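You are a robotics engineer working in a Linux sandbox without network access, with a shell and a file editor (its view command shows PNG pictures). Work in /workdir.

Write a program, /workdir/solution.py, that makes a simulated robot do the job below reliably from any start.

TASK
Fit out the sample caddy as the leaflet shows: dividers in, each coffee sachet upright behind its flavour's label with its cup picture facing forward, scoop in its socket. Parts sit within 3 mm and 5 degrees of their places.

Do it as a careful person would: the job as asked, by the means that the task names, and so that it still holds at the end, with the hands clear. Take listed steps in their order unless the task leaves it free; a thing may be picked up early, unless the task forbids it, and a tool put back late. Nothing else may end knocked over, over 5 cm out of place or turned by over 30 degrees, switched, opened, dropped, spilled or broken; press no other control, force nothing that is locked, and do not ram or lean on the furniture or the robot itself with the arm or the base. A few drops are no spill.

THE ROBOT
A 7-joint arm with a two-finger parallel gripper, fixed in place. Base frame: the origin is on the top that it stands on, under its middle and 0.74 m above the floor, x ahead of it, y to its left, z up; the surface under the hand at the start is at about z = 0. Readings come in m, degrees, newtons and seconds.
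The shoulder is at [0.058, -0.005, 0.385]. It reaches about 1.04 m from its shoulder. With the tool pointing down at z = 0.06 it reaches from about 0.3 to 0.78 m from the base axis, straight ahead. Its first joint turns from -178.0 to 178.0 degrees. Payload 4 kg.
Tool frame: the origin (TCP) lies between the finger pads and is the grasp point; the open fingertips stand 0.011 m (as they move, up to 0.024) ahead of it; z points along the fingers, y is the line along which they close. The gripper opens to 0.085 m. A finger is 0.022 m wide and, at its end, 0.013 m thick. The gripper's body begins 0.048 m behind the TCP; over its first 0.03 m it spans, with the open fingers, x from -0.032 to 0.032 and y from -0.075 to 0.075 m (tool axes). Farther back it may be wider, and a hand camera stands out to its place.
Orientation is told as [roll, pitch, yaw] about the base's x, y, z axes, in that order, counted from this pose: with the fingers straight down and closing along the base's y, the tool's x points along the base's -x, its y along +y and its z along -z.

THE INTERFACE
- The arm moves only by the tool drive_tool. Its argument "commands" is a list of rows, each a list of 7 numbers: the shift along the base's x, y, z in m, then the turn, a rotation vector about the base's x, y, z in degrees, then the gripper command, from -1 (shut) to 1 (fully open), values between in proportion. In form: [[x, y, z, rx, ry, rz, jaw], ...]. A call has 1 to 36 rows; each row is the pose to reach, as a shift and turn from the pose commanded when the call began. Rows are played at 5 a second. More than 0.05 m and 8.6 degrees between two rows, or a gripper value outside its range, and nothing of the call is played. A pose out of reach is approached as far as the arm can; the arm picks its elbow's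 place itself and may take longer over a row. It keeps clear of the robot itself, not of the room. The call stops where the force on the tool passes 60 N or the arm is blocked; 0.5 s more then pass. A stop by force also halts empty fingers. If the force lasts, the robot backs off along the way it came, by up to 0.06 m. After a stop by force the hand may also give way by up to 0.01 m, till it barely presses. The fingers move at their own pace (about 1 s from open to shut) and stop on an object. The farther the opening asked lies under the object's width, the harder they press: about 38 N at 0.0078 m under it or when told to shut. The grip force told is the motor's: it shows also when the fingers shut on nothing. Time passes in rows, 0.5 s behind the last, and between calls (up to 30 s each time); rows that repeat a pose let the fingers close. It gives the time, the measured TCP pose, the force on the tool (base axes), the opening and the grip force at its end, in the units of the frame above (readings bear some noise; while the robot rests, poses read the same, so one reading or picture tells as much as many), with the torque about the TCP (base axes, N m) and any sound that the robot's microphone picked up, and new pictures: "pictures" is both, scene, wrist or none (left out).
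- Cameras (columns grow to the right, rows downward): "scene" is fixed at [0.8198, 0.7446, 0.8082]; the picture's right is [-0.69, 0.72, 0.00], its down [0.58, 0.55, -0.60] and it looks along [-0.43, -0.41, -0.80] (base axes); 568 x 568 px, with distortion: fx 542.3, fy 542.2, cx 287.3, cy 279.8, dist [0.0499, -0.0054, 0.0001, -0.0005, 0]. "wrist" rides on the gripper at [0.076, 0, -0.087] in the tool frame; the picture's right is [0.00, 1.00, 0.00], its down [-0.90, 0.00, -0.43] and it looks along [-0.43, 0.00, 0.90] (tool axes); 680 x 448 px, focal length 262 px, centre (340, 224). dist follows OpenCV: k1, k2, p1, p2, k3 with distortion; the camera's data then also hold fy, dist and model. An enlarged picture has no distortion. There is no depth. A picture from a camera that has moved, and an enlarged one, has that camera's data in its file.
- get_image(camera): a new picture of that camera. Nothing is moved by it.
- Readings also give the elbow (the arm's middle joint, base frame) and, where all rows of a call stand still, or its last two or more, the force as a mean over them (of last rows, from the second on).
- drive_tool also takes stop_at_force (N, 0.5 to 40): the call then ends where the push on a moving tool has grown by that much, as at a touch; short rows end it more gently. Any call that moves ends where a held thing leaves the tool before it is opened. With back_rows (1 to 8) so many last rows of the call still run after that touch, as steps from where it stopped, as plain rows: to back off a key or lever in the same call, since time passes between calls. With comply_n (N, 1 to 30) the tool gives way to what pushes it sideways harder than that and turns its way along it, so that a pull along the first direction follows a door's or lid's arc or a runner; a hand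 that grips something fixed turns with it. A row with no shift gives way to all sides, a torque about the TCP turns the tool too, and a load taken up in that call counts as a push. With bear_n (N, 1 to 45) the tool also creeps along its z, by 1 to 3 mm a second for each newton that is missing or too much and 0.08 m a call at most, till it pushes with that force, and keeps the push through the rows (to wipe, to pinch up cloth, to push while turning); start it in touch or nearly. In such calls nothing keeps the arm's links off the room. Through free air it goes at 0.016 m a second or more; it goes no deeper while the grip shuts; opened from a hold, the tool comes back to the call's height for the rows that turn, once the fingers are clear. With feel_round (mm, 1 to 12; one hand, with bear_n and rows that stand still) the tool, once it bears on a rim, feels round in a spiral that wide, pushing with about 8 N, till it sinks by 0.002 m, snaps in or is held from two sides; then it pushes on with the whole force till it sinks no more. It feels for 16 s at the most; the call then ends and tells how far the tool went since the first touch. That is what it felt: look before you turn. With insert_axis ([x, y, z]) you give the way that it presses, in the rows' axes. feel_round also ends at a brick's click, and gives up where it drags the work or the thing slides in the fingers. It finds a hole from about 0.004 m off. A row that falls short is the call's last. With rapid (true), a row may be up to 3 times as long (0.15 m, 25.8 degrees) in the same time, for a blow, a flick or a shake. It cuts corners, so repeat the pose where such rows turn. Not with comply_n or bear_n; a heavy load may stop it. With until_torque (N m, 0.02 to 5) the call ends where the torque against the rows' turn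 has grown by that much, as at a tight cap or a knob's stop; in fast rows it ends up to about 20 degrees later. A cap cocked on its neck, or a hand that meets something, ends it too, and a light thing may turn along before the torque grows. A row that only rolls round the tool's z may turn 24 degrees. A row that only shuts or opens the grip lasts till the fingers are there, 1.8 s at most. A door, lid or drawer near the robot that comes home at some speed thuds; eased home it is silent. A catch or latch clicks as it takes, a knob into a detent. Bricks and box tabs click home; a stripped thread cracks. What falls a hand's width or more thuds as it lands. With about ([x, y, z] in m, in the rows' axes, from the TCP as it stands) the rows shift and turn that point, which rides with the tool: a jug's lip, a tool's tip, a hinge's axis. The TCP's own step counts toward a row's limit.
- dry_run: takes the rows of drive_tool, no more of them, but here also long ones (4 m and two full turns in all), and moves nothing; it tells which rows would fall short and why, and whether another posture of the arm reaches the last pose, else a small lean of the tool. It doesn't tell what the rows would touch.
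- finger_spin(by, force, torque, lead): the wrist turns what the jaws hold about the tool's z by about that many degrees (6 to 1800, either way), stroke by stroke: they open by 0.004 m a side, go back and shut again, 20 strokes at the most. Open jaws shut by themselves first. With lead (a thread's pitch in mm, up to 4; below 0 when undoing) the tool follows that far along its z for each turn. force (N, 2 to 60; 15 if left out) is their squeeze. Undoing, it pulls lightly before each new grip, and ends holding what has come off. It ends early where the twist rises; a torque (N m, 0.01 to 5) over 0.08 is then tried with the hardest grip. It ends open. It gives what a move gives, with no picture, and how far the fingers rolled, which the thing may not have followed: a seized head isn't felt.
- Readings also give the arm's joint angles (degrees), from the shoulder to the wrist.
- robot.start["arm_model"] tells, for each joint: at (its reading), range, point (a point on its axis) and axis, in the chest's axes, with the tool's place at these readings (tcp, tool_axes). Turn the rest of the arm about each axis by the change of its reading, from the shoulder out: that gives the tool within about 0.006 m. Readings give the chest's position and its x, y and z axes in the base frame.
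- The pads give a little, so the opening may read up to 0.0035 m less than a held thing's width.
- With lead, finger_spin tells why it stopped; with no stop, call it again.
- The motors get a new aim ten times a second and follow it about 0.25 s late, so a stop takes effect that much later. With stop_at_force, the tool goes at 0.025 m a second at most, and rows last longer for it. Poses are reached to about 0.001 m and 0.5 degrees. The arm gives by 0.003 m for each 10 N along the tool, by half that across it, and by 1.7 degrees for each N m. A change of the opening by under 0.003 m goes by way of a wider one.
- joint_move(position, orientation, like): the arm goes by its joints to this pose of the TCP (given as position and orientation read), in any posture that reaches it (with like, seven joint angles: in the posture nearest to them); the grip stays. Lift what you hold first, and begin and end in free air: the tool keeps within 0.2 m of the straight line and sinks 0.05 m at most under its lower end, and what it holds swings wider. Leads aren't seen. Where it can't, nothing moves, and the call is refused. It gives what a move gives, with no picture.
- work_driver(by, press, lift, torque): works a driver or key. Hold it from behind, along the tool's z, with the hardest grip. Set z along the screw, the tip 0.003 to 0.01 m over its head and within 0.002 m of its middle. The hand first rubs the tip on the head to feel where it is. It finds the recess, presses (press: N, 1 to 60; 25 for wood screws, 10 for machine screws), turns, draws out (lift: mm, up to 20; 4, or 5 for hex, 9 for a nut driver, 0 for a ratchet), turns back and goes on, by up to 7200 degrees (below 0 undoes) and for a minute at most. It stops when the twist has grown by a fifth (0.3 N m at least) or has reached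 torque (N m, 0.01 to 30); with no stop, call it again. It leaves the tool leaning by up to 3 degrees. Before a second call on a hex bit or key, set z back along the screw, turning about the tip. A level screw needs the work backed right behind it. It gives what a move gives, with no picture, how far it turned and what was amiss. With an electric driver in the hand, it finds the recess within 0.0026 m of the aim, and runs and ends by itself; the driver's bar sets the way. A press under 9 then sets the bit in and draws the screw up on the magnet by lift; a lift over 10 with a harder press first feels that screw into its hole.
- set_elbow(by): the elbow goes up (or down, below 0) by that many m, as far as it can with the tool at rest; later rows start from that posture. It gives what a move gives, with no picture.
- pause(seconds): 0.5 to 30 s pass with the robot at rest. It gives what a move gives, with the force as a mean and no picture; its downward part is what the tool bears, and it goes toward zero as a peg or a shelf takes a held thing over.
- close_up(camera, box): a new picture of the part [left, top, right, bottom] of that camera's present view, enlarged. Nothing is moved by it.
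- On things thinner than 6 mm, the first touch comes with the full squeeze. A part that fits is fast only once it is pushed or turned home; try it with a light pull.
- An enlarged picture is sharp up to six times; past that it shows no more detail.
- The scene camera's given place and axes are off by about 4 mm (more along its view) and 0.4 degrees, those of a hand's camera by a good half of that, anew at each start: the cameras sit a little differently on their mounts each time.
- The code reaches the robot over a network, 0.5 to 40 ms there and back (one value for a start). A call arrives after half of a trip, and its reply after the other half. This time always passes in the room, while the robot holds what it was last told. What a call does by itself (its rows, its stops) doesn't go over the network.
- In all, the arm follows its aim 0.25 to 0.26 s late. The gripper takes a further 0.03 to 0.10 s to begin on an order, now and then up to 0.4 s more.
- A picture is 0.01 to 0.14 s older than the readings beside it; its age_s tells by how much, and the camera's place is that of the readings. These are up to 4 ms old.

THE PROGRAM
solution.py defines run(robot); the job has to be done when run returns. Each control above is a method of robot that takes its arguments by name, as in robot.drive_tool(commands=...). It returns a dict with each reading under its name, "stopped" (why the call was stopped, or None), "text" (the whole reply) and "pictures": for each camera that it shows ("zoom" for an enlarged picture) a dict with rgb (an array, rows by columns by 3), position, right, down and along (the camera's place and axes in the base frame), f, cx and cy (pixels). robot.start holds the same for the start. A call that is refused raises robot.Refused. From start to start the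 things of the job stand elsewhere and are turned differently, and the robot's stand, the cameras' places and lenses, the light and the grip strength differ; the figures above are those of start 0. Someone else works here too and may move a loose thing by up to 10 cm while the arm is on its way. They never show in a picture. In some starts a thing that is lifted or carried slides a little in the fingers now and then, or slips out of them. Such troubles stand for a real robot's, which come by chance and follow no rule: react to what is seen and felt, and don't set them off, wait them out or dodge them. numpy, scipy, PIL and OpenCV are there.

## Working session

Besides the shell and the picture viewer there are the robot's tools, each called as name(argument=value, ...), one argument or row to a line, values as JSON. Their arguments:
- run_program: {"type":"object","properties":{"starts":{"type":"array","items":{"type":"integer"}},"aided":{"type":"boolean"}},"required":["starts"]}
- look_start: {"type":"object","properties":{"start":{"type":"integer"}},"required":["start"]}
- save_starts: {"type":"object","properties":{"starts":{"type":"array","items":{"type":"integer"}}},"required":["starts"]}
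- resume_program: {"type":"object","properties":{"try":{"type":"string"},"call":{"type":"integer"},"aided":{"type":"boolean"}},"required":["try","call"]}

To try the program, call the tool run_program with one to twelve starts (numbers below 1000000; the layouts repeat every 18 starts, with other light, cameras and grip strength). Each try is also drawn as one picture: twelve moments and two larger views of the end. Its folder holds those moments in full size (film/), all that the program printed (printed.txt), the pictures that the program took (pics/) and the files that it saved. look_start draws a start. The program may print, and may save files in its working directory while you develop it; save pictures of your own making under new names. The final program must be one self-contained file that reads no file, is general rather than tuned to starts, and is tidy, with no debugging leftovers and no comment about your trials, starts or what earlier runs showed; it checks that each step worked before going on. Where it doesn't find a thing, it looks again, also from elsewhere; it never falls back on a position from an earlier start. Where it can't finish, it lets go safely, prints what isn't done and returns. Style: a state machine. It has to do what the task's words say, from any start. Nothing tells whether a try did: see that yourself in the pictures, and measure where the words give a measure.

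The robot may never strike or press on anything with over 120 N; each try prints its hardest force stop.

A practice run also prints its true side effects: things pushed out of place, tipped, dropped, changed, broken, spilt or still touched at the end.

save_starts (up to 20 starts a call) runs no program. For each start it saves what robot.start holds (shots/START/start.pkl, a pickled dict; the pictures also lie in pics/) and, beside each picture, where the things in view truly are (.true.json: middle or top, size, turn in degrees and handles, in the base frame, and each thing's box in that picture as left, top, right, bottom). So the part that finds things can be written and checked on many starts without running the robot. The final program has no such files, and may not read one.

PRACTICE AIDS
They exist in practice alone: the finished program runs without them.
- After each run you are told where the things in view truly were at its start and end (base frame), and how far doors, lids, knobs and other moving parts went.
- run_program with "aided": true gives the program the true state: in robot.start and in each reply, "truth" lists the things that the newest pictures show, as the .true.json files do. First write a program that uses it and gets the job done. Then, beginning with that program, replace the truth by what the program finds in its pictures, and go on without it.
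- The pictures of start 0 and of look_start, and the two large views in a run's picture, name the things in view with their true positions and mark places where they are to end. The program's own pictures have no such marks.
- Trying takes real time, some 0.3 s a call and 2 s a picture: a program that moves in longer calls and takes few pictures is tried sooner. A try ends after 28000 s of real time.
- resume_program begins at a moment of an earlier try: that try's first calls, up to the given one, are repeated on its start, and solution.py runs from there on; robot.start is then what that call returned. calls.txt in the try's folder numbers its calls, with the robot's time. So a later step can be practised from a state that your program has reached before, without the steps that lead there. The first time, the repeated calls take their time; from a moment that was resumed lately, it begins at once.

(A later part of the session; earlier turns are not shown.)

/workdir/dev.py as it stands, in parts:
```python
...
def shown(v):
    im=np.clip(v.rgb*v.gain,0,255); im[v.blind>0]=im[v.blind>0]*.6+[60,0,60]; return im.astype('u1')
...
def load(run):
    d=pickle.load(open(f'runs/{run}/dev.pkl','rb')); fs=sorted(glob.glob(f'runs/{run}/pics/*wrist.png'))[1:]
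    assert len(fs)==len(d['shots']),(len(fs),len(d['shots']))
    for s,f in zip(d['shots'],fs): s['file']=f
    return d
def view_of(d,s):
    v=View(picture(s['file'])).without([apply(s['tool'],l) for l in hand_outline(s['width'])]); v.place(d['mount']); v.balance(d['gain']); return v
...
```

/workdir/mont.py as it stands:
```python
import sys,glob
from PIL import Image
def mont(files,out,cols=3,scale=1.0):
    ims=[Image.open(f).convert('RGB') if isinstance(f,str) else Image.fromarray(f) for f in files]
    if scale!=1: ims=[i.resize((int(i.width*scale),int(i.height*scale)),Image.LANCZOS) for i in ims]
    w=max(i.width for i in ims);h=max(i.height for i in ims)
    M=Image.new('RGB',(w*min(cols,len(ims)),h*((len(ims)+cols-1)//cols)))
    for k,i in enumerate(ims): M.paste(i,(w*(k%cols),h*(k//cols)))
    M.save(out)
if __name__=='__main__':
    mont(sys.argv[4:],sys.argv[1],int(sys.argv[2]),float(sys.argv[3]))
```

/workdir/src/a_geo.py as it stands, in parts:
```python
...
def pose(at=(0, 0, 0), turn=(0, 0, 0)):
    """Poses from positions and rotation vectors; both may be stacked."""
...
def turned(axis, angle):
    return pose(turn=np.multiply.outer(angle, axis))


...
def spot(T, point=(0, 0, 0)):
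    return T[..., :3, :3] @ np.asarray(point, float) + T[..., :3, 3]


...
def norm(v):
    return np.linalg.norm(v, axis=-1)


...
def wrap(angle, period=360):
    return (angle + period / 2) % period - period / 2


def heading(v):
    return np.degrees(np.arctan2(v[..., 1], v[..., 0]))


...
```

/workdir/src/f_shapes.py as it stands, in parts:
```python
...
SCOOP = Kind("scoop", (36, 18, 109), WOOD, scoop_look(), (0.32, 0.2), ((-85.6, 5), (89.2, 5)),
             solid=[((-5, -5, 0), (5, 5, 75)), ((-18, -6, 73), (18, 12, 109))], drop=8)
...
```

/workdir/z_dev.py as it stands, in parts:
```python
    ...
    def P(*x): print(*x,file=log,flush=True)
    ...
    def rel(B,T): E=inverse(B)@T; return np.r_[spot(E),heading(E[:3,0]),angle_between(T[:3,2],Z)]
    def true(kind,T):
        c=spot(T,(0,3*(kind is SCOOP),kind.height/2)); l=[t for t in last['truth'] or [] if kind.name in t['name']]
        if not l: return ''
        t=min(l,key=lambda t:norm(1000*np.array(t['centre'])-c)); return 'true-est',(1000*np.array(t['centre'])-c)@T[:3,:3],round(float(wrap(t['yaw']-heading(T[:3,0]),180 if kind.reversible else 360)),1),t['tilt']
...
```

```bash
cd /workdir && cat src/f_shapes.py src/g_find.py
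```

```text
# ---------------------------------------------------------------------------- the things

def rim_look(tone, x, y, z, step):
    """The edges of a level rectangle with these ranges of x and y."""
    return np.vstack([look for k, side in enumerate((-1, 1)) for look in (
        marks(tone, grid(span(x[0] + 4, x[1] - 4, step), [y[k]], [z]), side * Y),
        marks(tone, grid([x[k]], span(y[0] + 4, y[1] - 4, step / 2), [z]), side * X))])


def divider_look(tone, length, slots, slot_heights):
    half = length / 2
    along = span(-half + 5, half - 5, length / 12)
    look = [marks(tone, grid(along, [0], [32, 46]))]
    for side in (-1, 1):
        look += [marks(WOOD, grid(along, [2 * side], [56]), unit(side * Y + Z), depth=3),
                 marks(WOOD, grid(along[::2], [2 * side], [0]), unit(side * Y - Z), depth=3),
                 marks(WOOD, grid([half * side], [0], span(20, 55, 5)), side * X),
                 marks(WOOD, grid(np.array(slots) - 2.5 * side, [0], slot_heights), side * X)]
    return np.vstack(look)


def sachet_look(tone):
    def on_face(side, xs, heights):
        points = grid(xs, [side], heights)
        points[:, 1] *= np.interp(points[:, 2], (20, 58, 86), (8.8, 5.8, 0.8))
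        points[:, 1] *= np.sqrt(1 - (points[:, 0] / 35) ** 2)
        return points

    along = span(-30, 30, 7.5)
    look = [marks(tone, on_face(-1, along[1:-1], [63, 81]), face=-Y, telling=True),
            marks(PAPER, on_face(1, along[2:-2], [62, 69, 76]), face=Y, telling=True)]
    for side in (-1, 1):
        look += [marks(tone, on_face(side, along[::2], [94]), face=side * Y),
                 marks(PAPER, on_face(side, [-22, 22], [35, 50]), face=side * Y),
                 marks(tone, grid(along, [0], [100]), unit(Z - side * Y), side * Y),
                 marks(tone, grid([34 * side], [0], span(62, 97, 5)), side * X, depth=3.5),
                 marks(PAPER, grid([34 * side], [0], [20, 35, 50]), side * X),
                 marks(PAPER, grid(along, [0], [100]), side * Y, depth=0),
                 marks(PAPER, grid([34 * side], [-0.3, 0, 0.3], [100]), side * X)]
    return np.vstack(look)


def scoop_look():
    def circle(count):
        return turned(Y, np.arange(count) * 360 / count)[:, :3, 0]

    dome = np.vstack([circle(count) * np.cos(up) + Y * np.sin(up)
                      for count, up in ((20, 0), (16, 0.4), (12, 0.8), (8, 1.2), (1, np.pi / 2))])
    around = np.tile(circle(8)[:, [0, 2, 1]], (5, 1))
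    handle = 5 * around + np.outer(np.repeat(span(4, 68, 16), 8), Z)
    return np.vstack([marks(WOOD, BOWL + 18 * dome, dome), marks(WOOD, BOWL + 17 * circle(20), -Y),
                      marks(WOOD, handle, around, depth=5), marks(WOOD, grid([-2, 0, 2], [0], [0]), -Z),
                      marks(WOOD, grid([0], [0], span(10, 100, 10)))])


def crest_look(tone, length):
    """The top edge of a divider, which is what tells it from the caddy's own wood."""
    along = span(-length / 2 + 6, length / 2 - 6, length / 20)
    return np.vstack([marks(tone, grid(along, [2 * side], [56]), side * Y, depth=2) for side in (-1, 1)])


@dataclass(eq=False)
class Kind:
    """A sort of part."""
    name: str
    size: tuple
    tone: int
    look: np.ndarray
    usual: tuple            # the scores of its look on the mat and of its crest in the caddy
    lying: tuple            # tilt and lift of the part on its back and on its front
    crest: np.ndarray = None        # what shows of it in the caddy
    solid: list = None      # boxes that enclose it, as (low corner, high corner)
    reversible: bool = False
    drop: float = 0         # it may be let go this far above its seat

    def __post_init__(self):
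        self.length, thickness, self.height = self.size
        corner = np.array([self.length / 2, thickness / 2, 0])
        self.solid = self.solid or [(-corner, corner + self.height * Z)]
        self.crest = self.look[self.look[:, 2] > 58] if self.crest is None else self.crest
        self.body = np.vstack([grid(*(span(a, b, 12) for a, b in zip(*box))) for box in self.solid])

    def rests(self, standing):
        if standing:
            return [np.eye(4)]
        return [pose(lift * Z, tilt * X) for tilt, lift in self.lying[self.reversible:]]


BOWL = np.array([0.0, -6.0, 91.0])      # the middle of the scoop's rim
FLAT = ((-90, 2), (90, 2))
LONG = Kind("long divider", (229, 4, 56), WOOD, divider_look(WOOD, 229, (-38, 38), (35, 43, 51)), (0.4, 0.14),
            FLAT, crest_look(LIT, 229), reversible=True)
SHORT = Kind("short divider", (73, 4, 56), BROWN, divider_look(BROWN, 73, (-13, 13), (5, 13, 21)), (0.22, 0.22),
             FLAT, crest_look(BROWN, 73), reversible=True, drop=20)
POUCH = [((-34, -9, 0), (34, 9, 58)), ((-34, -5, 58), (34, 5, 78)), ((-34, -3, 78), (34, 3, 100))]
SACHETS = [Kind(f"{flavour} sachet", (68, 18, 100), tone, sachet_look(tone), (0.18, 0.14),
                ((-92, 9.5), (92, 9.5)), solid=POUCH)
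           for flavour, tone in (("medium roast", ORANGE), ("chocolate", BROWN), ("vanilla nut", BLUE))]
SCOOP = Kind("scoop", (36, 18, 109), WOOD, scoop_look(), (0.32, 0.2), ((-85.6, 5), (89.2, 5)),
             solid=[((-5, -5, 0), (5, 5, 75)), ((-18, -6, 73), (18, 12, 109))], drop=8)

BOARD_HALF = np.array([357.5, 157.5])
BOARD_TOP = 8
RACK, CLUTTER = 22, 30      # the heights of the racks' cleats and of the tallest fitting on the mat
BOARD_LOOK = np.vstack([rim_look(MAT, BOARD_HALF[0] * np.array([-1, 1]), BOARD_HALF[1] * np.array([-1, 1]), 0, 50),
                        marks(MAT, grid(span(-300, 300, 150), [-100, 0, 100], [0]))])

# The caddy's origin is on the mat, under the middle of its box; the labels face -y.
FLOOR, RIM, SOCKET_TOP = 6, 51, 42
CADDY_RIM = rim_look(WOOD, (-121, 121), (-44, 44), RIM, 5)
CADDY_LOOK = np.vstack([CADDY_RIM[::3], rim_look(WOOD, (121, 153), (-16, 16), SOCKET_TOP, 8),
                        marks(WOOD, grid([-90, -30, 30, 90, 126, 148], [-11, 11], [SOCKET_TOP]))])
CADDY_SOLID = [((-121, -44, 0), (121, 44, RIM)), ((121, -16, 0), (153, 16, SOCKET_TOP))]
CADDY_WALLS = [((-121, -44, 0), (121, -37, RIM)), ((-121, 37, 0), (121, 44, RIM)), ((-121, -44, 0), (121, 44, FLOOR)),
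               ((-121, -44, 0), (-112, 44, RIM)), ((112, -44, 0), (121, 44, RIM)), CADDY_SOLID[1]]
COLUMNS, ROWS = (-76, 0, 76), (26, 0, -26)
SOCKET = (137, 0, FLOOR)


@dataclass(eq=False)
class Part:
    kind: Kind
    pose: np.ndarray

    def lumps(self):
        """The corners of each of its boxes."""
        return [apply(self.pose, grid(*zip(*box))) for box in self.kind.solid]


@dataclass(eq=False)
class Job:
    """One step of the leaflet: a kind of part and its seat in the caddy."""
    kind: Kind
    seat: np.ndarray
    where: str
    done: bool = False
    tries: int = 0


def leaflet_steps(labels):
    jobs = [Job(LONG, pose((0, y, FLOOR)), where) for y, where in ((13, "back grooves"), (-13, "front grooves"))]
    jobs += [Job(SHORT, pose((x, 0, FLOOR), 90 * Z), where) for x, where in ((-38, "left slots"), (38, "right slots"))]
    jobs += [Job(kind, pose((x, y, FLOOR)), f"{row} row") for y, row in zip(ROWS, ("back", "middle", "front"))
             for x, kind in zip(COLUMNS, labels)]
    return jobs + [Job(SCOOP, pose(SOCKET), "socket")]


# ---------------------------------------------------------------------------- finding things

def upright(T):
    return T[2, 2] > 0.94


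def search(look, tone, anchor, clear, rest, places, views, turns):
    """Poses, and their scores, of a thing that rests on the mat with its anchor over one of the places.
    Only places are tried where the anchor has this tone and a ring of the radius clear hasn't."""
    rest = moved(rest, spot(rest, anchor) * [-1, -1, 0])
    centre = spot(rest, anchor)
    ring = centre + clear * turned(Z, np.arange(0, 360, 45))[:, :3, 0]
    likely = np.subtract(*(score(marks(tone, at), pose(places), views, 4) for at in (centre, ring)))
    best = np.argsort(-likely)[:12000 // len(turns) + 400]
    poses = (pose(places[best])[:, None] @ turned(Z, turns) @ rest).reshape(-1, 4, 4)
    return poses, score(look[::2], poses, views, 5)


def board_places(board, step, margin):
    half = BOARD_HALF + margin
    return apply(board, grid(span(-half[0], half[0], step), span(-half[1], half[1], step), [0]))


def find_board(views):
    """The pose of the green mat, or None. The light isn't known yet, so several colour balances are tried."""
    places, found = grid(span(-300, 1000, 20), span(-1000, 1000, 20), [BOARD_TOP]), [(0.08, None)]
    for reddest in (-0.08, -0.14, -0.2):
        for view in views:
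            view.balance(colour_gain([view], places, reddest))
        green = score(marks(MAT, grid([-60, 0, 60], [-60, 0, 60], [0])), pose(places), views, 30) > 0.15
        if green.any():
            poses = (pose(places[green])[:, None] @ turned(Z, np.arange(0, 180, 6))).reshape(-1, 4, 4)
            for T in peaks(poses, score(BOARD_LOOK, poses, views, 24, 0.6), 40, 3):
                T = refine(BOARD_LOOK, T, views, (12, 12, 0, 0, 0, 3), (16, 8, 4))
                found.append((score(BOARD_LOOK, T[None], views, 6, 0.6)[0], T))
    return max(found, key=lambda pair: pair[0])[1]


def find_caddy(board, views):
    """The caddy's pose to a few mm, or None."""
    found = search(CADDY_LOOK, WOOD, (146, 0, SOCKET_TOP), 30, np.eye(4), board_places(board, 4, 40), views,
                   np.arange(0, 360, 3))
    found = [refine(CADDY_LOOK, T @ turned(Z, turn), views, (5, 5, 0, 0, 0, 3), (5, 3))
             for T in peaks(*found, 20, 3) for turn in (0, 180)]
    values = score(CADDY_LOOK, np.array(found).reshape(-1, 4, 4), views, 3) if found else np.zeros(1)
    return found[values.argmax()] if values.max() > 0.1 else None


def rim_edges(caddy, view, reach):
    """Where the caddy's rim meets the mat in a view: its points, their pixels, their normals."""
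    points, out = apply(caddy, CADDY_RIM[:, :3]), CADDY_RIM[:, 3:6] @ caddy[:3, :3].T
    pixel, ahead, outer = (np.stack(view.pixels(points + step)[:2], -1) for step in (0, np.cross(Z, out), out))
    normal = unit(ahead - pixel)[:, ::-1] * [1, -1]
    normal *= np.sign(dot(normal, outer - pixel))[:, None]
    steps = span(-1, 1, 0.04) * (reach * np.median(norm(outer - pixel)) + 3)
    u, v = np.moveaxis(pixel[:, None] + steps[:, None] * normal[:, None], -1, 0)
    redness = np.nan_to_num(view.colours(u, v) @ [1, -0.8, 0])
    fall = -gaussian_filter1d(redness, 0.8 / (steps[1] - steps[0]), axis=1, order=1)
    sharp = np.maximum(fall - 0.6 * fall.max(axis=1, keepdims=True), 0) + 1e-9
    pixel = pixel + normal * (sharp @ steps / sharp.sum(axis=1))[:, None]
    inner, outer = (view.likeness(tone, *(pixel + side * normal).T) for tone, side in ((WOOD, -2), (MAT, 2.5)))
    clear = (inner > 0.5) & (outer > 0.5) & (dot(points - view.eye, out) > 0)
    return CADDY_RIM[clear, :3], pixel[clear], normal[clear]


def fit_rim(caddy, mount, views, free_mount):
    """Fit the caddy's pose to its rim in the pictures, and if asked the camera's place on the hand.
    Returns both and the number of rim points that agree."""
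    doubt = np.array([3, 3, 1, *[1] * 3, *[0.1] * 3] if free_mount else [1, 1, 0.4])

    def poses(x):
        return caddy @ pose((*x[:2], 0), x[2] * Z), mount @ pose(x[3:6], x[6:]) if free_mount else mount

    def misfit(x):
        placed, mounted = poses(x)
        errors = [0.5 * x / doubt]
        for view, (points, pixel, normal) in zip(views, edges):
            u, v, _ = view.project(apply(inverse(view.told @ mounted) @ placed, points))
            errors.append(dot(np.column_stack([u, v]) - pixel, normal))
        return np.concatenate(errors)

    x = np.zeros(len(doubt))
    for reach in (4, 2, 1):
        for view in views:
            view.place(poses(x)[1])
        edges = [rim_edges(poses(x)[0], view, reach) for view in views]
        x = least_squares(misfit, x, loss="cauchy", f_scale=0.3 * reach, max_nfev=20).x
    return *poses(x), np.count_nonzero(abs(misfit(x)[len(x):]) < 0.7)


def caddy_gone(caddy, views):
    """Whether the pictures show that the caddy's rim isn't there."""
    _, contrast, shown = np.ravel(evidence(CADDY_RIM, caddy[None], views, 3))
    return shown > 0.15 and contrast < 0.2


def read_labels(caddy, views):
    """The kind of sachet that belongs to each column, or None if the labels aren't clear."""
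    def support(kind, x):
        label = marks(kind.tone, grid(x + span(-24, 24, 6), [-44.3], [22, 30, 38]), face=-Y)
        return score(label, caddy[None], views, 1)[0]

    table = np.array([[support(kind, x) for kind in SACHETS] for x in COLUMNS])
    order = table.argmax(axis=1)
    return [SACHETS[k] for k in order] if len(set(order)) == 3 and table.max(axis=1).min() > 0.15 else None


def distance_to(solid, T, points):
    """Signed distance from the points to the boxes of a thing at the pose T."""
    local = (points - spot(T)) @ T[:3, :3]
    outside = [np.maximum(low - local, local - high) for low, high in solid]
    return np.min([norm(np.maximum(d, 0)) + np.minimum(d.max(axis=-1), 0) for d in outside], axis=0)


def find_parts(kind, places, views, standing, taken, count):
    """The likeliest poses of parts of this kind, away from the things in taken."""
    anchor = (0, 0, kind.height - (18 if kind.tone == WOOD and not standing else 6))
    turns = np.arange(0, 180 if kind.reversible and standing else 360, min(700 // kind.length, 15))
    for solid, T in taken:
        places = places[distance_to(solid, T, places + Z * (30 if standing else 3)) > 6]
    poses, values = map(np.concatenate, zip(*(search(kind.look, kind.tone, anchor, 45, rest, places, views, turns)
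                                              for rest in kind.rests(standing))))
    found, anchors = [], spot(poses, anchor)
    while len(found) < count and values.max() > 0.01:
        best = values.argmax()
        starts = poses[best] @ turned(Z, [0, 180] if standing and not kind.reversible else [0])
        found.append(max((settle(kind, T, views, 4) for T in starts), key=lambda T: quality(kind, T, views)))
        values[(distance_to(kind.solid, found[-1], anchors) < 12) | (norm(anchors - anchors[best]) < 12)] = 0
    return found


def quality(kind, T, views, seated=False):
    """How surely the pictures show this part at T, on the mat or seated in the caddy."""
    return score(kind.crest if seated else kind.look, T[None], views, 2)[0] / kind.usual[seated]


def settle(kind, T, views, reach, seated=False):
    """The pose near T that fits the pictures best."""
    look, along = kind.crest if seated else kind.look, max(kind.length / 40, 1) * reach
    turn = reach * 100 / (max(kind.length, 50) - 20)
    spread = (along, reach, 0, 0, 0, turn) if upright(T) else (along, 0, reach, 0, turn, 0)
    return refine(look, refine(look, T, views, spread, (4, 2)), views, np.divide(spread, 4), (2, 1))


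def sits(kind, seat, views):
    """Whether the pictures show such a part within 3 mm of this seat in the caddy, and the right way round."""
    near = seat @ pose(grid(span(-3, 3, 1.5), span(-3, 3, 0.6), [0]))
    right, wrong = (score(kind.crest, near @ turned(Z, turn), views, 1.5).max() for turn in (0, 180))
    return right > 0.45 * kind.usual[1] and (kind.reversible or right > wrong)


def overlap(part, other):
    return distance_to(other.kind.solid, other.pose, apply(part.pose, part.kind.body)).clip(-1, 4).mean() < 3.3


def surest(guesses, wanted):
    """The best of the rated parts: no more of a kind than wanted, and no two in one place."""
    found = []
    for value, part in sorted(guesses, key=lambda guess: -guess[0]):
        room = wanted[part.kind] - sum(other.kind is part.kind for _, other in found)
        if value > 0.4 and room and not any(overlap(part, other) for _, other in found):
            found.append((value, part))
    return found


def find_loose(wanted, board, caddy, views):
    """Parts of the wanted kinds (a Counter). Those not surely seen standing are also sought lying."""
    guesses = []
    for standing, margin in ((True, 0), (False, 30)):
        for group in ([LONG], SACHETS, [SHORT], [SCOOP]):
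            sure = [part for value, part in surest(guesses, wanted) if value > 0.65]
            taken = [(CADDY_SOLID, caddy)] + [(part.kind.solid, part.pose) for part in sure]
            for kind, count in (wanted - Counter(part.kind for part in sure)).items():
                if kind in group:
                    guesses += [(quality(kind, T, views), Part(kind, T)) for T in
                                find_parts(kind, board_places(board, 3, margin), views, standing, taken, count + 2)]
    return [part for _, part in surest(guesses, wanted)]


def open_mat(board, views, parts):
    """A map of the board in cells of 2 mm: the distance to whatever covers the mat, these parts aside."""
    places = board_places(board, 2, 0).reshape(-1, int(np.ceil(BOARD_HALF[1])) + 1, 3)
    seen = [np.nan_to_num(view.likeness(MAT, *view.pixels(places)[:2])) for view in views]
    known = np.ones(places.shape[:2], np.uint8)
    known[2:-2, 2:-2] = 0
    for corners in (lump for part in parts for lump in part.lumps()):
        cells = (apply(inverse(board), corners)[:, :2] + BOARD_HALF) / 2
        cv2.fillConvexPoly(known, cv2.convexHull(np.int32(cells[:, ::-1].round())), 1)
    bare = (np.max(seen, axis=0) > 0.5) | cv2.dilate(known, np.ones((3, 3)))
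    return 2 * cv2.distanceTransform(bare, cv2.DIST_L2, 5) - 1
```

```bash
cd /workdir && cat src/h_plan.py z_dev.py dev.py; cat dev.sh build.sh; tail -32 runs/015_start5/log.txt
```

```text
# ---------------------------------------------------------------------------- planning

STAND = [((-110, -140, 0), (135, 225, 100)), ((-105, 120, 0), (-15, 210, 900)), ((5, -55, 0), (115, 55, 450))]


def hand_points(opening):
    """Points on the outside of the fingers, the gripper, the camera and the wrist."""
    half, tip = opening / 2, tip_reach(opening)
    ring = turned(Z, np.arange(0, 360, 30))[:, :3, 0]
    finger = np.vstack([grid(span(-11, 11, 5.5), [half, half + 7], [tip]),
                        grid([-11, 0, 11], [half, half + 13], tip - np.array([6, 14, 22, 30])),
                        grid(span(-19, 19, 10), span(half + 4, half + 34, 10), [tip - 44]),
                        grid([-19, 19], [half + 19, half + 34], tip - np.array([53, 62]))])
    return np.vstack([finger, finger * [1, -1, 1], grid(span(-32, 32, 16), span(-75, 75, 13), [-48]),
                      grid([-32, 32], span(-75, 75, 19), [-63, -78]),
                      grid([58, 80, 100], [-22, 0, 22], [-120, -72]), grid([-68, 110], [-48, 0, 48], [-145, -185]),
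                      *(48 * ring - back * Z for back in (105, 145, 210, 280, 350))])


class Room:
    """What is in the arm's way."""

    def __init__(self, board, mat=None, caddy=None, parts=()):
        self.board, self.mat = board, mat
        self.things = [(part.kind.solid, part.pose) for part in parts]
        if caddy is not None:
            self.things.append((CADDY_WALLS, caddy))
        self.front_known = caddy is not None

    def clearance(self, poses, points):
        """For each pose, how near the points come to anything. The leaflet leans back behind the board,
        and beside the board there may be things lying on the table."""
        points = apply(poses, points)
        x, y, z = np.moveaxis((points - spot(self.board)) @ self.board[:3, :3], -1, 0)
        back = y if self.front_known else abs(y)
        leaflet = np.maximum((170 + 0.55 * z - back) / 1.14, z - 275)
        beside = np.maximum(np.minimum(BOARD_HALF[0] + 60 - abs(x), BOARD_HALF[1] + 90 - abs(y)), z - 90)
        gaps = np.min([leaflet, beside, z + 4, distance_to(STAND, np.eye(4), points)], axis=0)
        if self.mat is not None:
            cell = [np.int32(w / 2 + size / 2).clip(0, size - 1) for w, size in zip((x, y), self.mat.shape)]
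            gaps = np.minimum(gaps, np.maximum(self.mat[cell[0], cell[1]], z - CLUTTER))
        for solid, T in self.things:
            near = (z < 150) & (norm(points - spot(T)) < 25 + norm(np.array(solid)).max())
            gaps[near] = np.minimum(gaps[near], distance_to(solid, T, points[near]))
        return gaps.min(axis=-1)

    def places_for(self, arm, kind, rest):
        """Poses all round for a part that rests like this, on the widest stretches of bare mat in easy reach."""
        places = board_places(self.board, 10, -50)
        x, y = np.int32((apply(inverse(self.board), places)[:, :2] + BOARD_HALF) / 2).T
        width = np.min([self.mat[x, y], *(distance_to(*thing, places + 9 * Z) for thing in self.things)], axis=0)
        ease = np.minimum(width, 70) - abs(norm(places - arm.shoulder) - 640) / 8
        rest = moved(rest, spot(rest, kind.height / 2 * Z) * [-1, -1, 0])
        middles = peaks(pose(places), ease + 100, 70, 4)
        poses = (middles[:, None] @ turned(Z, np.arange(0, 360, 30)) @ rest).reshape(-1, 4, 4)
        on_board = (abs(apply(inverse(self.board) @ poses, kind.body)[..., :2]) < BOARD_HALF - 15).all(axis=(1, 2))
        return poses[on_board & (self.clearance(moved(poses, 10 * Z), kind.body) > 8)]


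@dataclass
class Grasps:
    """Ways to grip a part."""
    tools: np.ndarray       # the tool's poses in the part's frame
    costs: np.ndarray
    opening: float
    width: float


@dataclass
class Plan:
    """How to take a part and where to put it."""
    part: Part
    grasp: np.ndarray
    opening: float
    width: float
    target: np.ndarray      # the part's pose at the end
    cost: float
    final: bool = False     # whether the target is its seat


def pinches(kind):
    """Grasps across the thickness, at the top of a standing part."""
    yaw, lean = grid([0, 180], span(-45, 45, 3)).T
    tools = tool_pose((0, 0, 0), yaw, lean)
    ahead, slant = tools[:, :3, 2], np.radians(abs(lean))[:, None]
    if kind is SCOOP:
        return Grasps(moved(tools, BOWL + 9 * Y - 8 * ahead), abs(lean) / 2, 36, 18)
    # A sachet is held by its flat seal only: the wedge below it would squeeze out.
    bite = (9.5 - 11 * np.sin(slant)) / np.cos(slant) if kind in SACHETS else 10
    tools = moved(tools, (kind.height - 8) * Z + (bite - tip_reach(0)) * ahead)
    return Grasps(tools, abs(lean) / 2, 24, min(kind.size[1], 4))


def spans(part, heights, skews, opening, width, graze=0):
    """Grasps across the width of a lying part at these heights of it, with the fingertips well down beside it."""
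    up, tip = np.sign(part.pose[2, 1]), tip_reach(width)
    height, skew, yaw, lean = grid(heights, skews, [-90, 90], span(-60, 60, 7.5)).T
    touch = np.outer(11 * np.clip(lean / 45, -1, 1), X) + tip * Z
    tools = pose(np.outer(height, Z), -90 * up * X) @ tool_pose((0, 0, 0), yaw + skew, lean) @ pose(-touch)
    lowest = (up * apply(tools, grid([-11, 11], [0], [tip]))[..., 1]).min(axis=1)
    depth = np.minimum(apply(part.pose, np.outer(height, Z))[:, 2] - BOARD_TOP, 9)
    tools = moved(tools, np.outer(-up * (lowest + depth), Y))
    free = distance_to(part.kind.solid, np.eye(4), apply(tools, hand_points(width + 2))).min(axis=1) > -graze
    costs = abs(lean) / 4 + abs(skew) / 8 + abs(height - part.kind.height / 2) / 8
    return Grasps(tools[free], costs[free], opening, width)


def grips(part, standing_up):
    """The sets of grasps for a part, the surest first."""
    if upright(part.pose):
        return [pinches(part.kind)]
    if part.kind is not SCOOP:
        return [spans(part, (24, 34, 44), [0], 85, part.kind.length)] if part.kind.length < 80 else []
    by_handle = spans(part, span(6, 60, 3), [0], 22, 10)
    return [by_handle] if standing_up else [by_handle, spans(part, BOWL[2:], span(-40, 40, 10), 50, 36, graze=7)]


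def hardship(arm, room, tools, opening):
    """The cost of working at these tool poses: infinite where the arm can't, or where it would touch."""
    strain = np.max([arm.strain(T) for T in (tools, moved(tools, 70 * Z), tools @ pose(-35 * Z))], axis=0)
    cost = np.full(strain.shape, np.inf)
    able = (strain < 1) & (tools[..., 2, 2] < -0.45)
    if able.any():
        gap = np.min([room.clearance(tools[able] @ pose(-back * Z), hand_points(opening)) for back in (0, 18)], axis=0)
        cost[able] = np.where(gap > 0, 60 * strain[able] + 5 * np.maximum(4 - gap, 0), np.inf)
    return cost


def plans(arm, room, part, grasps, targets):
    """The best way to bring the part to each target that allows one, the cheapest first."""
    if not len(grasps.tools) or not len(targets):
        return []
    cost = grasps.costs + hardship(arm, room, part.pose @ grasps.tools, grasps.opening)
    tools, cost = grasps.tools[np.isfinite(cost)], cost[np.isfinite(cost)]
    if not len(tools):
        return []
    puts = targets[:, None] @ tools
    rolls = [arm.posture(T, 0)[3] for T in (part.pose @ tools, puts)]
    drop = part.kind.drop * upright(targets[0])
    cost = cost + hardship(arm, room, moved(puts, drop * Z), min(grasps.width + 10, 85))
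    cost += (abs(rolls[0] - arm.joints[6]) + abs(rolls[1] - rolls[0])) / 40
    found = [Plan(part, tools[costs.argmin()], grasps.opening, grasps.width, target, costs.min())
             for target, costs in zip(targets, cost) if costs.min() < np.inf]
    return sorted(found, key=lambda plan: plan.cost)


def viewpoint(arm, room, eyes, subject, yaws=range(0, 360, 15)):
    """An easy tool pose with the camera at or near one of the eyes, the first if it can be,
    and the subject in clear view."""
    options = grid(range(len(eyes)), [-40, 0, 40], [-40, 0, 40], [0, 30, 60], yaws, [-30, -20, -10, 0, 10])
    eye, offset, yaw, lean = options[:, 0].astype(int), options[:, 1:4], options[:, 4], options[:, 5]
    tools = tool_pose((0, 0, 0), yaw, lean)
    tools = moved(tools, np.asarray(eyes)[eye] + offset - spot(tools @ CAMERA))
    rays = apply(inverse(tools @ CAMERA), subject)
    across, down = np.degrees(np.arctan2(np.moveaxis(rays[..., :2], -1, 0), rays[..., 2]))
    cost = np.mean((across / 15) ** 2 + ((down + 14) / 5) ** 2, axis=1) + norm(offset * [1, 1, 0.4]) / 3
    cost += 12 * eye + 100 * arm.strain(tools) + abs(arm.posture(tools, arm.swivel)[3] - arm.joints[6]) / 15
    best = np.argsort(cost)[:300]
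    gap = room.clearance(tools[best], hand_points(arm.opening))
    return tools[best[np.argmin(cost[best] + 10 * np.maximum(15 - gap, 0))]]


def journey(arm, room, goal, points):
    """Poses from here to the goal: up, across as low as is clear, and down."""
    options = []
    for height in span(min(arm.at[2], goal[2, 3]), 400, 20):
        start, end = (moved(T, max(height - T[2, 3], 0) * Z) for T in (arm.pose, goal))
        across = arm.route(start, end)
        gap = room.clearance(np.concatenate([[start], arm.route(start, end, 15)]), points).min()
        legs = [arm.route(arm.pose, start), across, arm.route(end, goal)]
        options.append((min(gap, 12), -height, [T for leg, moves in zip(legs, (
            height > arm.at[2], True, height > goal[2, 3])) if moves for T in leg]))
        if gap >= 12:
            break
    return max(options, key=lambda option: option[:2])[2]




import pickle, time as _time, traceback
def run(robot):
    np.set_printoptions(suppress=True, precision=1, linewidth=200)
    log=open('log.txt','w'); shots=[]; last={'r':robot.start,'n':0,'truth':robot.start.get('truth')}
    def P(*x): print(*x,file=log,flush=True)
    class Spy:
        start=robot.start; Refused=robot.Refused
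        def __getattr__(s,name):
            def call(**k):
                r=getattr(robot,name)(**k); last['n']+=1
                if 'position' in r: last['r']=r
                if r.get('pictures'): last['truth']=r.get('truth')
                if (r.get('stopped') and 'stop_at_force' not in k) or 'out of reach' in r['text'] or name=='joint_move' or r.get('sound'): P('    !',name,last['n'],r.get('stopped'),r.get('sound'),r['text'][:150] if 'out of reach' in r['text'] else '',np.array(r['joint angles']))
                return r
            return call
    f=Fitter(Spy()); G=globals(); now={'s':None}
    def rel(B,T): E=inverse(B)@T; return np.r_[spot(E),heading(E[:3,0]),angle_between(T[:3,2],Z)]
    def true(kind,T):
        c=spot(T,(0,3*(kind is SCOOP),kind.height/2)); l=[t for t in last['truth'] or [] if kind.name in t['name']]
        if not l: return ''
        t=min(l,key=lambda t:norm(1000*np.array(t['centre'])-c)); return 'true-est',(1000*np.array(t['centre'])-c)@T[:3,:3],round(float(wrap(t['yaw']-heading(T[:3,0]),180 if kind.reversible else 360)),1),t['tilt']
    pic=f.picture
    def picture():
        v=pic(); shots.append(dict(n=last['n'],state=now['s'],width=f.arm.width,tool=f.arm.pose,truth=last['truth'],job=f.jobs.index(f.job) if f.job else None,part=f.plan and (f.plan.part.kind.name,f.plan.part.pose),hold=f.hold,done=[j.done for j in f.jobs])); return v
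    f.picture=picture
    low=f.lower
    def lower(target,*legs):
        h=low(target,*legs)
        if len(legs)>1: P('      low',rel(f.plan.target,f.arm.pose@inverse(f.hold))[:3],'' if f.holding() else 'LOST')
        return h
    f.lower=lower
    state=State.LOCATE
    try:
        while state is not State.DONE:
            now['s']=state.name; t=_time.process_time(); before=f.plan and f.plan.part.pose; new=getattr(f,state.name.lower())(); x=[]
            if state is State.MEASURE and f.caddy is not None: x=[rel(f.board,f.caddy),spot(f.mount),turn_of(f.mount)*10]
            if state is State.TAKE_STOCK: x=['|%s %s %.1f'%(p.kind.name[:3],rel(f.board,p.pose).round().astype(int).tolist(),quality(p.kind,p.pose,f.views)) for p in f.loose]
            if state is State.CHOOSE and f.job: x=[f.job.kind.name,f.job.where]+([] if not f.plan or f.plan.final else ['detour',rel(f.board,f.plan.target)])
            if state is State.AIM and f.plan: p=f.plan.part; x=[rel(f.board,p.pose),'moved',rel(before,p.pose)[[0,1,3]],*true(p.kind,p.pose),'lean',round(angle_between((p.pose@f.plan.grasp)[:3,2],-Z)),'cost',round(f.plan.cost)]
            if state in (State.GRASP,State.CARRY): x=['w %.1f'%f.arm.width,np.array(f.arm.joints).round()]
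            if state is State.CHECK: x=true(f.job.kind,f.caddy@f.job.seat)
            P('%s>%s #%d t%.0f cpu%.0f'%(state.name,new.name,last['n'],last['r']['time'],_time.process_time()-t),*x); state=new
    except Exception:
        P(traceback.format_exc()); raise
    finally:
        pickle.dump(dict(shots=shots,board=f.board,caddy=f.caddy,mount=f.mount,mat=f.mat,gain=f.gain),open('dev.pkl','wb'))
import glob,pickle,json,time,sys
from PIL import Image
from mont import mont
def use(*fs):
    for f in fs: exec(compile(open(f'src/{f}.py').read(),f,'exec'),globals())
use('a_geo','c_view','d_match','e_arm','f_shapes','g_find')
np.set_printoptions(suppress=True,precision=2,linewidth=170)
def picture(f):
    c=json.load(open(f.replace('.png','.json'))); c['rgb']=np.array(Image.open(f).convert('RGB')); return c
def wrist(f,width=85):
    c=picture(f); T=View(c).told@inverse(CAMERA)
    return View(c).without([apply(T,l) for l in hand_outline(width)])
def survey(run):
    B=np.load(run+'/board.npy')@pose((0,0,8)); vs=[wrist(f) for f in sorted(glob.glob(run+'/pics/*wrist.png'))[1:]]
    return B,vs
def shown(v):
    im=np.clip(v.rgb*v.gain,0,255); im[v.blind>0]=im[v.blind>0]*.6+[60,0,60]; return im.astype('u1')
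SACH=[(-205,110,4,0),(-205,55,5,0),(-205,0,6,0),(-205,-55,4,180),(-205,-110,5,0),(215,55,6,0),(215,0,5,180),(215,-55,4,0),(215,-110,6,0)]
def rel(B,T): E=inverse(B)@T; return np.r_[spot(E),heading(E[:3,0])]
def prepared(r):
    B,vs=survey(r); g=colour_gain(vs,board_places(B,10,-5))
    for v in vs: v.balance(g)
    C=find_caddy(B,vs[:6]); C,m,n=fit_rim(C,np.eye(4),vs,True)
    for v in vs: v.place(m)
    return B,vs,C,m,n
def truths(B,r):
    t=[(LONG,pose((0,y,0))) for y in (65,115)]+[(SHORT,pose((-305,y,0),90*Z)) for y in (70,-70)]+[(SACHETS[f-4],pose((x,y,0),a*Z)) for x,y,f,a in SACH]
    if int(r.split('start')[1])%18 not in (5,11): t.append((SCOOP,pose((310,-50,0))))
    return [(k,B@T) for k,T in t]
def outside_caddy(C,P,m=0):
    L=apply(inverse(C),P); return (abs(L[:,0])>121+m)|(abs(L[:,1])>44+m)
use('h_plan')
KINDS={k.name:k for k in [LONG,SHORT,SCOOP,*SACHETS]}
def load(run):
    d=pickle.load(open(f'runs/{run}/dev.pkl','rb')); fs=sorted(glob.glob(f'runs/{run}/pics/*wrist.png'))[1:]
    assert len(fs)==len(d['shots']),(len(fs),len(d['shots']))
    for s,f in zip(d['shots'],fs): s['file']=f
    return d
def view_of(d,s):
    v=View(picture(s['file'])).without([apply(s['tool'],l) for l in hand_outline(s['width'])]); v.place(d['mount']); v.balance(d['gain']); return v
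def overlay(v,look,T,size=200,zoom=2):
    P=apply(T,look[:,:3]); u,w,_=v.pixels(P); cx,cy=np.clip(u.mean(),size/2,680-size/2),np.clip(w.mean(),size/2,448-size/2); x0,y0=int(cx-size/2),int(cy-size/2)
    im=cv2.resize(shown(v)[y0:y0+size,x0:x0+size],None,fx=zoom,fy=zoom,interpolation=cv2.INTER_CUBIC)
    for a,b in zip(u,w): cv2.circle(im,(int((a-x0+.5)*zoom),int((b-y0+.5)*zoom)),1,(255,0,0),-1)
    return im
def true_pose(t,kind):
    T=turned(Z,t['yaw']); return pose(1000*np.array(t['centre'])-spot(T,(0,3*(kind is SCOOP),kind.height/2)))@T
def fitter(start,B,C,m=None):
    use('i_task'); d=pickle.load(open(f'shots/{start}/start.pkl','rb')); f=Fitter(type('R',(),{'start':d})()); f.board,f.caddy,f.jobs=B,C,leaflet_steps(SACHETS); return f
cd /workdir; ./build.sh src/[a-i]_*.py ${1:-z_dev.py}
#!/bin/bash
# usage: build.sh files... -> solution.py
cat "$@" > /workdir/solution.py && python3 -m py_compile /workdir/solution.py && wc -l /workdir/solution.py
      low [ 0.3 -0.5  0.1] 
INSERT>RELEASE #283 t528 cpu0
RELEASE>CHECK #285 t530 cpu0
CHECK>CHOOSE #287 t533 cpu0 true-est [ 0.3 -0.2  0. ] 0.1 0
CHOOSE>SURVEY #287 t533 cpu0 scoop socket
SURVEY>MEASURE #304 t554 cpu2
MEASURE>TAKE_STOCK #311 t572 cpu6 [ -5.2 -75.6   0.    0.1   0. ] [-1.1  2.1 -2.5] [-0.4  0.6  1.7]
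TAKE_STOCK>CHOOSE #311 t572 cpu7 |sco [277, -14, 5, 6, 89] 1.4
CHOOSE>AIM #311 t572 cpu10 scoop socket detour [ 54.5  39.2   5.  -89.9  89.2]
AIM>GRASP #313 t593 cpu10 [277.5 -13.2   5.    6.1  89.2] moved [ 0.6 -0.  -0. ] true-est [-0.4  0.3  0.4] -0.1 90 lean 14 cost 274
GRASP>CARRY #317 t611 cpu0 w 9.7 [ 86.  55.  -4. 103.   9.  36.  -0.]
CARRY>INSERT #319 t617 cpu0 w 9.7 [ 51.  47.  10. 104. -25.  42. -22.]
      low [0.1 0.2 0.3] 
INSERT>RELEASE #324 t626 cpu0
RELEASE>CHOOSE #326 t628 cpu0
CHOOSE>AIM #326 t628 cpu3 scoop socket detour [ 131.8  -75.4    6.  -134.9    0. ]
AIM>GRASP #328 t634 cpu3 [ 54.3  37.5   5.  -90.6  89.2] moved [1.6 0.  0. ] true-est [-0.7  0.2  0.1] 0.7 90 lean 29 cost 143
GRASP>CARRY #332 t643 cpu0 w 10.1 [ 39.  65.   6.  81. -25.  62. -18.]
CARRY>INSERT #335 t650 cpu0 w 10.1 [ 110.   79.   45.   59.    1.   92. -126.]
      low [-0.6  0.3 -0.4] 
INSERT>RELEASE #341 t659 cpu0
RELEASE>CHOOSE #343 t662 cpu0
CHOOSE>AIM #343 t662 cpu0 scoop socket
AIM>GRASP #345 t666 cpu0 [ 133.3  -76.     6.  -131.2    0. ] moved [-0.7  1.5  3.7] true-est [-0.3 -1.1  0.5] -3.7 0 lean 0 cost 6
GRASP>CARRY #349 t676 cpu0 w 17.5 [ 70.  45.   1. 102.  -1.  34. -20.]
CARRY>INSERT #351 t682 cpu0 w 17.5 [ 46.  41. -35. 100.  30.  48.  85.]
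      low [-0.1 -0.3  0.6] 
INSERT>RELEASE #357 t691 cpu0
RELEASE>CHECK #359 t693 cpu0
CHECK>CHOOSE #361 t695 cpu0 true-est [0.2 1.4 0.5] -0.0 0
CHOOSE>LEAVE #361 t695 cpu0
LEAVE>DONE #362 t697 cpu0
```

```bash
cd /workdir && ls runs/015_start11 runs/015_start11/film; sed -n 300,345p runs/015_start11/calls.txt | cut -c1-220; cat runs/015_start11/printed.txt; ls runs
```

```text
runs/015_start11:
calls.txt
dev.pkl
film
film.png
log.txt
pics
printed.txt
solution.py

runs/015_start11/film:
00_0s.png
01_68s.png
02_91s.png
03_127s.png
04_162s.png
05_232s.png
06_291s.png
07_407s.png
08_506s.png
09_725s.png
10_853s.png
11_982s.png
300 534.8 s drive_tool
301 534.8 s get_image
302 566.3 s drive_tool
303 566.3 s get_image
304 590.4 s drive_tool
305 592.1 s drive_tool
306 593.5 s drive_tool
307 595.4 s drive_tool
308 597.4 s drive_tool
309 598.7 s drive_tool
310 600.2 s drive_tool
311 601.8 s drive_tool
312 601.8 s get_image
313 603.7 s drive_tool
314 603.8 s get_image
315 606.8 s drive_tool
316 606.8 s get_image
317 609.5 s drive_tool
318 609.5 s get_image
319 611.7 s drive_tool
320 611.7 s get_image
321 613.4 s drive_tool
322 613.5 s get_image
323 615.4 s drive_tool
324 615.4 s get_image
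325 619.7 s drive_tool
326 619.7 s get_image
327 627.9 s drive_tool
328 627.9 s get_image
329 631.6 s drive_tool
330 631.6 s get_image
331 635.3 s drive_tool
332 635.3 s get_image
333 661.0 s drive_tool
334 664.2 s drive_tool
335 664.2 s get_image
336 682.6 s drive_tool
337 684.4 s drive_tool
338 686.0 s drive_tool
339 687.3 s drive_tool
340 688.5 s drive_tool
341 689.6 s drive_tool
342 690.9 s drive_tool
343 692.3 s drive_tool
344 695.5 s drive_tool
345 698.7 s drive_tool
002_start1
003_start0
005_start0
006_start0
007_start0
008_start0
009_start1
009_start11
009_start12
009_start14
009_start2
009_start3
009_start5
009_start7
010_start12
010_start30
011_start0
011_start1
011_start11
011_start14
011_start2
011_start3
011_start32
011_start5
012_start0
013_start0
014_start1
014_start12
014_start14
014_start2
015_start11
015_start5
```

```bash
cd /workdir && cat > /tmp/a.py <<'E'
exec(open('dev.py').read())
d=load('015_start11')
ims=[]
for s in d['shots']:
    if s['state']=='AIM' and s['job']==13:
        v=view_of(d,s); print(s['n'],s['file'],[ (t['name'],t['centre'],t['yaw'],t['tilt']) for t in s['truth'] if 'scoop' in t['name']])
        ims.append(shown(v))
Image.fromarray(np.vstack([np.hstack(ims[0:2]),np.hstack(ims[2:4])])).save('/tmp/o.png')
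E
python3 /tmp/a.py
```

```text
303 runs/015_start11/pics/345_wrist.png [('coffee scoop', [0.409, 0.725, 0.017], -78.0, 90)]
335 runs/015_start11/pics/379_wrist.png [('coffee scoop', [0.415, 0.728, 0.017], -85.0, 90)]
368 runs/015_start11/pics/414_wrist.png [('coffee scoop', [0.415, 0.722, 0.017], -95.0, 90)]
424 runs/015_start11/pics/473_wrist.png [('coffee scoop', [0.416, 0.716, 0.017], -96.0, 90)]
439 runs/015_start11/pics/489_wrist.png [('coffee scoop', [0.311, 0.441, 0.017], -180.0, 90)]
456 runs/015_start11/pics/507_wrist.png [('coffee scoop', [0.431, 0.573, 0.069], 76.0, 0)]
```

View /tmp/o.png

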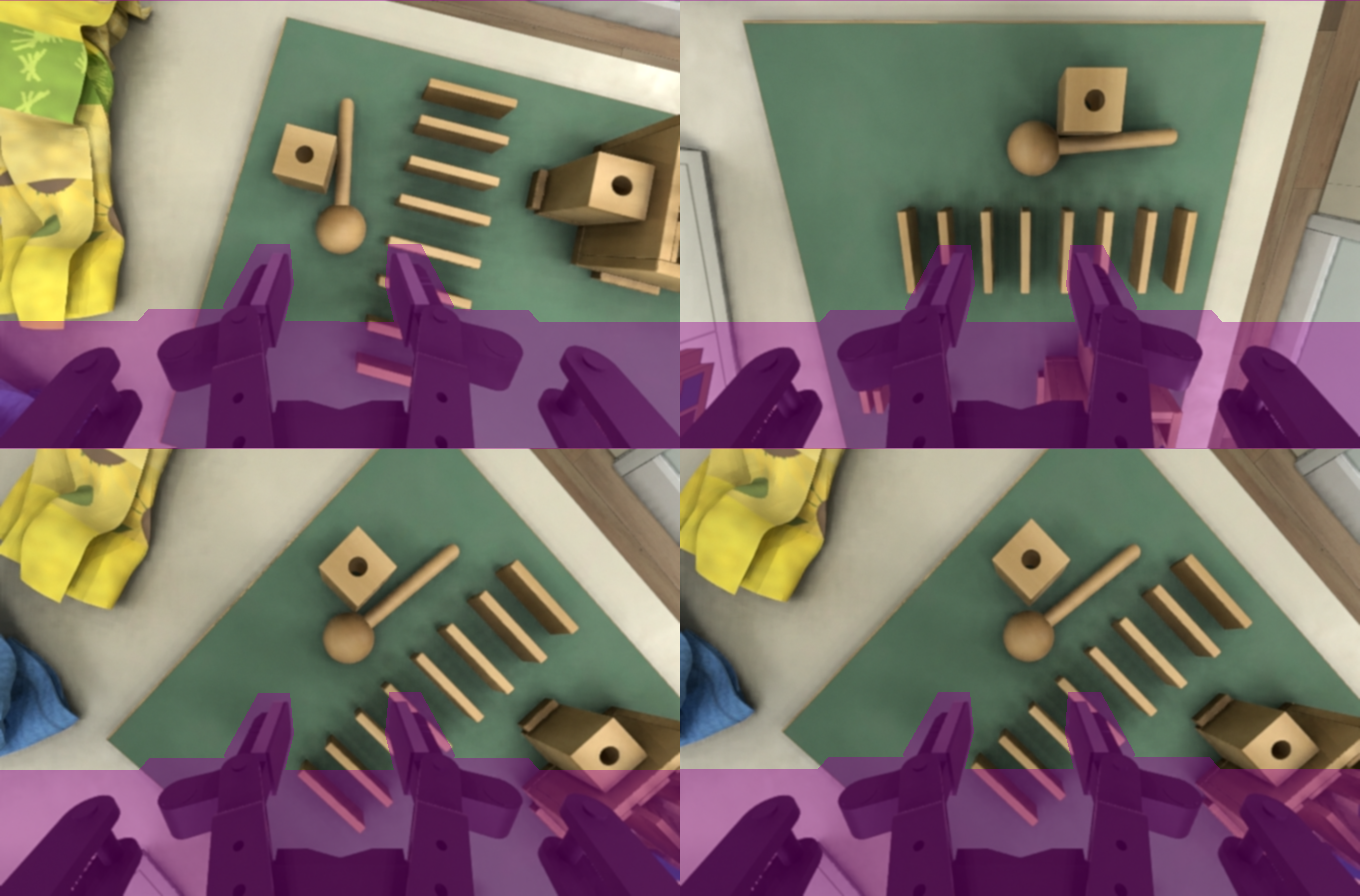

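View /workdir/runs/015_start11/film.png

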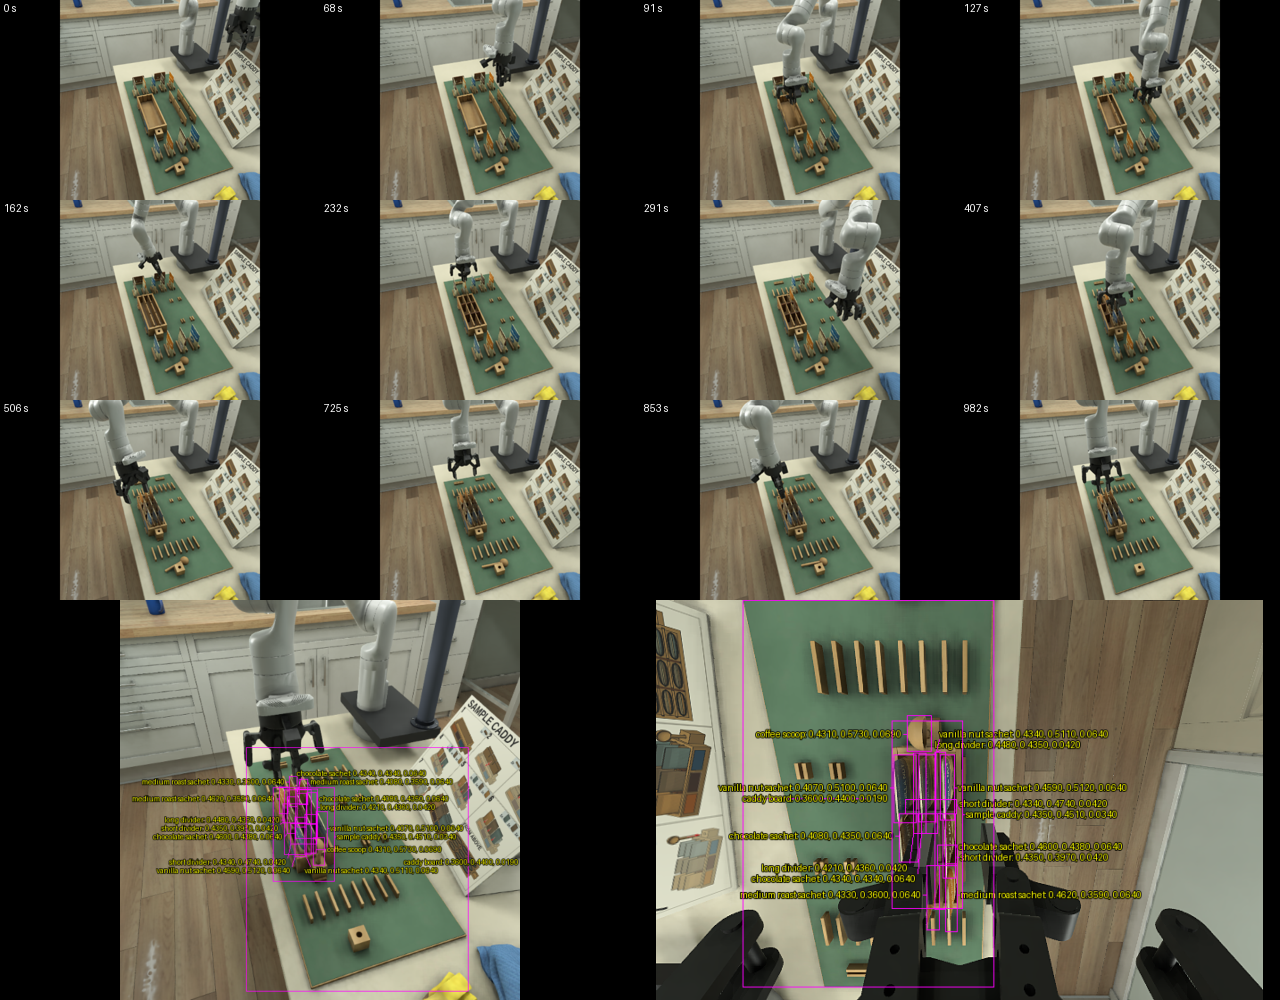

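```bash
cd /workdir && python3 - <<'E'
s=open('z_dev.py').read()
s=s.replace("""    except Exception:
""","""        t=robot.get_image(camera='scene').get('truth')
        if t:
            cad=[x for x in t if 'sample caddy' in x['name']][0]; C=pose(1000*np.array(cad['centre']))@turned(Z,cad['yaw'])@pose((-16,0,-26)); out=[]
            for j in f.jobs:
                T=C@j.seat; c=spot(T,(0,3*(j.kind is SCOOP),j.kind.height/2)); l=[x for x in t if j.kind.name in x['name']]
                if not l: out.append('MISSING '+j.kind.name); continue
                x=min(l,key=lambda x:norm(1000*np.array(x['centre'])-c)); e=norm(1000*np.array(x['centre'])-c); a=max(abs(wrap(x['yaw']-heading(T[:3,0]),180 if j.kind.reversible else 360)),x['tilt'])
                out.append('%s%.1f/%.0f'%('BAD-' if e>3 or a>5 else '',e,a))
            P('FINAL',*out,'caddy',rel(f.board,C))
    except Exception:
""")
open('z_dev.py','w').write(s)
E
grep -o '"name": "sample caddy[^}]*}' shots/0/pics/*scene.true.json | head -2 || true; ls shots/0 shots/0/pics; python3 -c "
import json,glob
t=json.load(open(glob.glob('/workdir/shots/0/pics/*scene*.true.json')[0]))
t=t if isinstance(t,list) else t[list(t)[0]]
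for x in t: print(x)
" | cut -c1-200 | head -30; bash dev.sh
```

```text
shots/0:
pics
start.pkl

shots/0/pics:
000_scene.json
000_scene.png
000_scene.true.json
000_wrist.json
000_wrist.png
000_wrist.true.json
1351 /workdir/solution.pyTraceback (most recent call last):
  File "<string>", line 5, in <module>
    for x in t: print(x)
             ^
TypeError: 'float' object is not iterable
```

```bash
cd /workdir && python3 -c "
import json,glob
t=json.load(open('shots/0/pics/000_scene.true.json'))
print(t.keys())
for k,v in t.items():
    if isinstance(v,list):
        for x in v[:30]:
            if 'caddy' in x['name'] or 'scoop' in x['name'] or 'sachet' not in x['name']: print(x)
" | cut -c1-220
```

```text
dict_keys(['time_s', 'things'])
{'name': 'long divider', 'centre': [0.41, 0.295, 0.036], 'size': [0.229, 0.004, 0.056], 'yaw': 180.0, 'tilt': 0, 'foot_top_z': [0.008, 0.064], 'box': [209, 221, 302, 311]}
{'name': 'long divider', 'centre': [0.41, 0.245, 0.036], 'size': [0.229, 0.004, 0.056], 'yaw': 180.0, 'tilt': 0, 'foot_top_z': [0.008, 0.064], 'box': [189, 208, 282, 295]}
{'name': 'short divider', 'centre': [0.715, 0.43, 0.036], 'size': [0.073, 0.004, 0.056], 'yaw': -90.0, 'tilt': 0, 'foot_top_z': [0.008, 0.064], 'box': [155, 409, 194, 458]}
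{'name': 'short divider', 'centre': [0.715, 0.29, 0.036], 'size': [0.073, 0.004, 0.056], 'yaw': -90.0, 'tilt': 0, 'foot_top_z': [0.008, 0.064], 'box': [98, 350, 136, 396]}
{'name': 'coffee scoop', 'centre': [0.1, 0.407, 0.063], 'size': [0.036, 0.018, 0.109], 'yaw': 180.0, 'tilt': 0, 'foot_top_z': [0.008, 0.117], 'box': [409, 176, 427, 209]}
{'name': 'caddy leaflet', 'centre': [0.43, 0.073, 0.133], 'size': [0.42, 0.193, 0.265], 'yaw': 178.0, 'tilt': 0, 'foot_top_z': [0.0, 0.265], 'box': [6, 43, 282, 309]}
```

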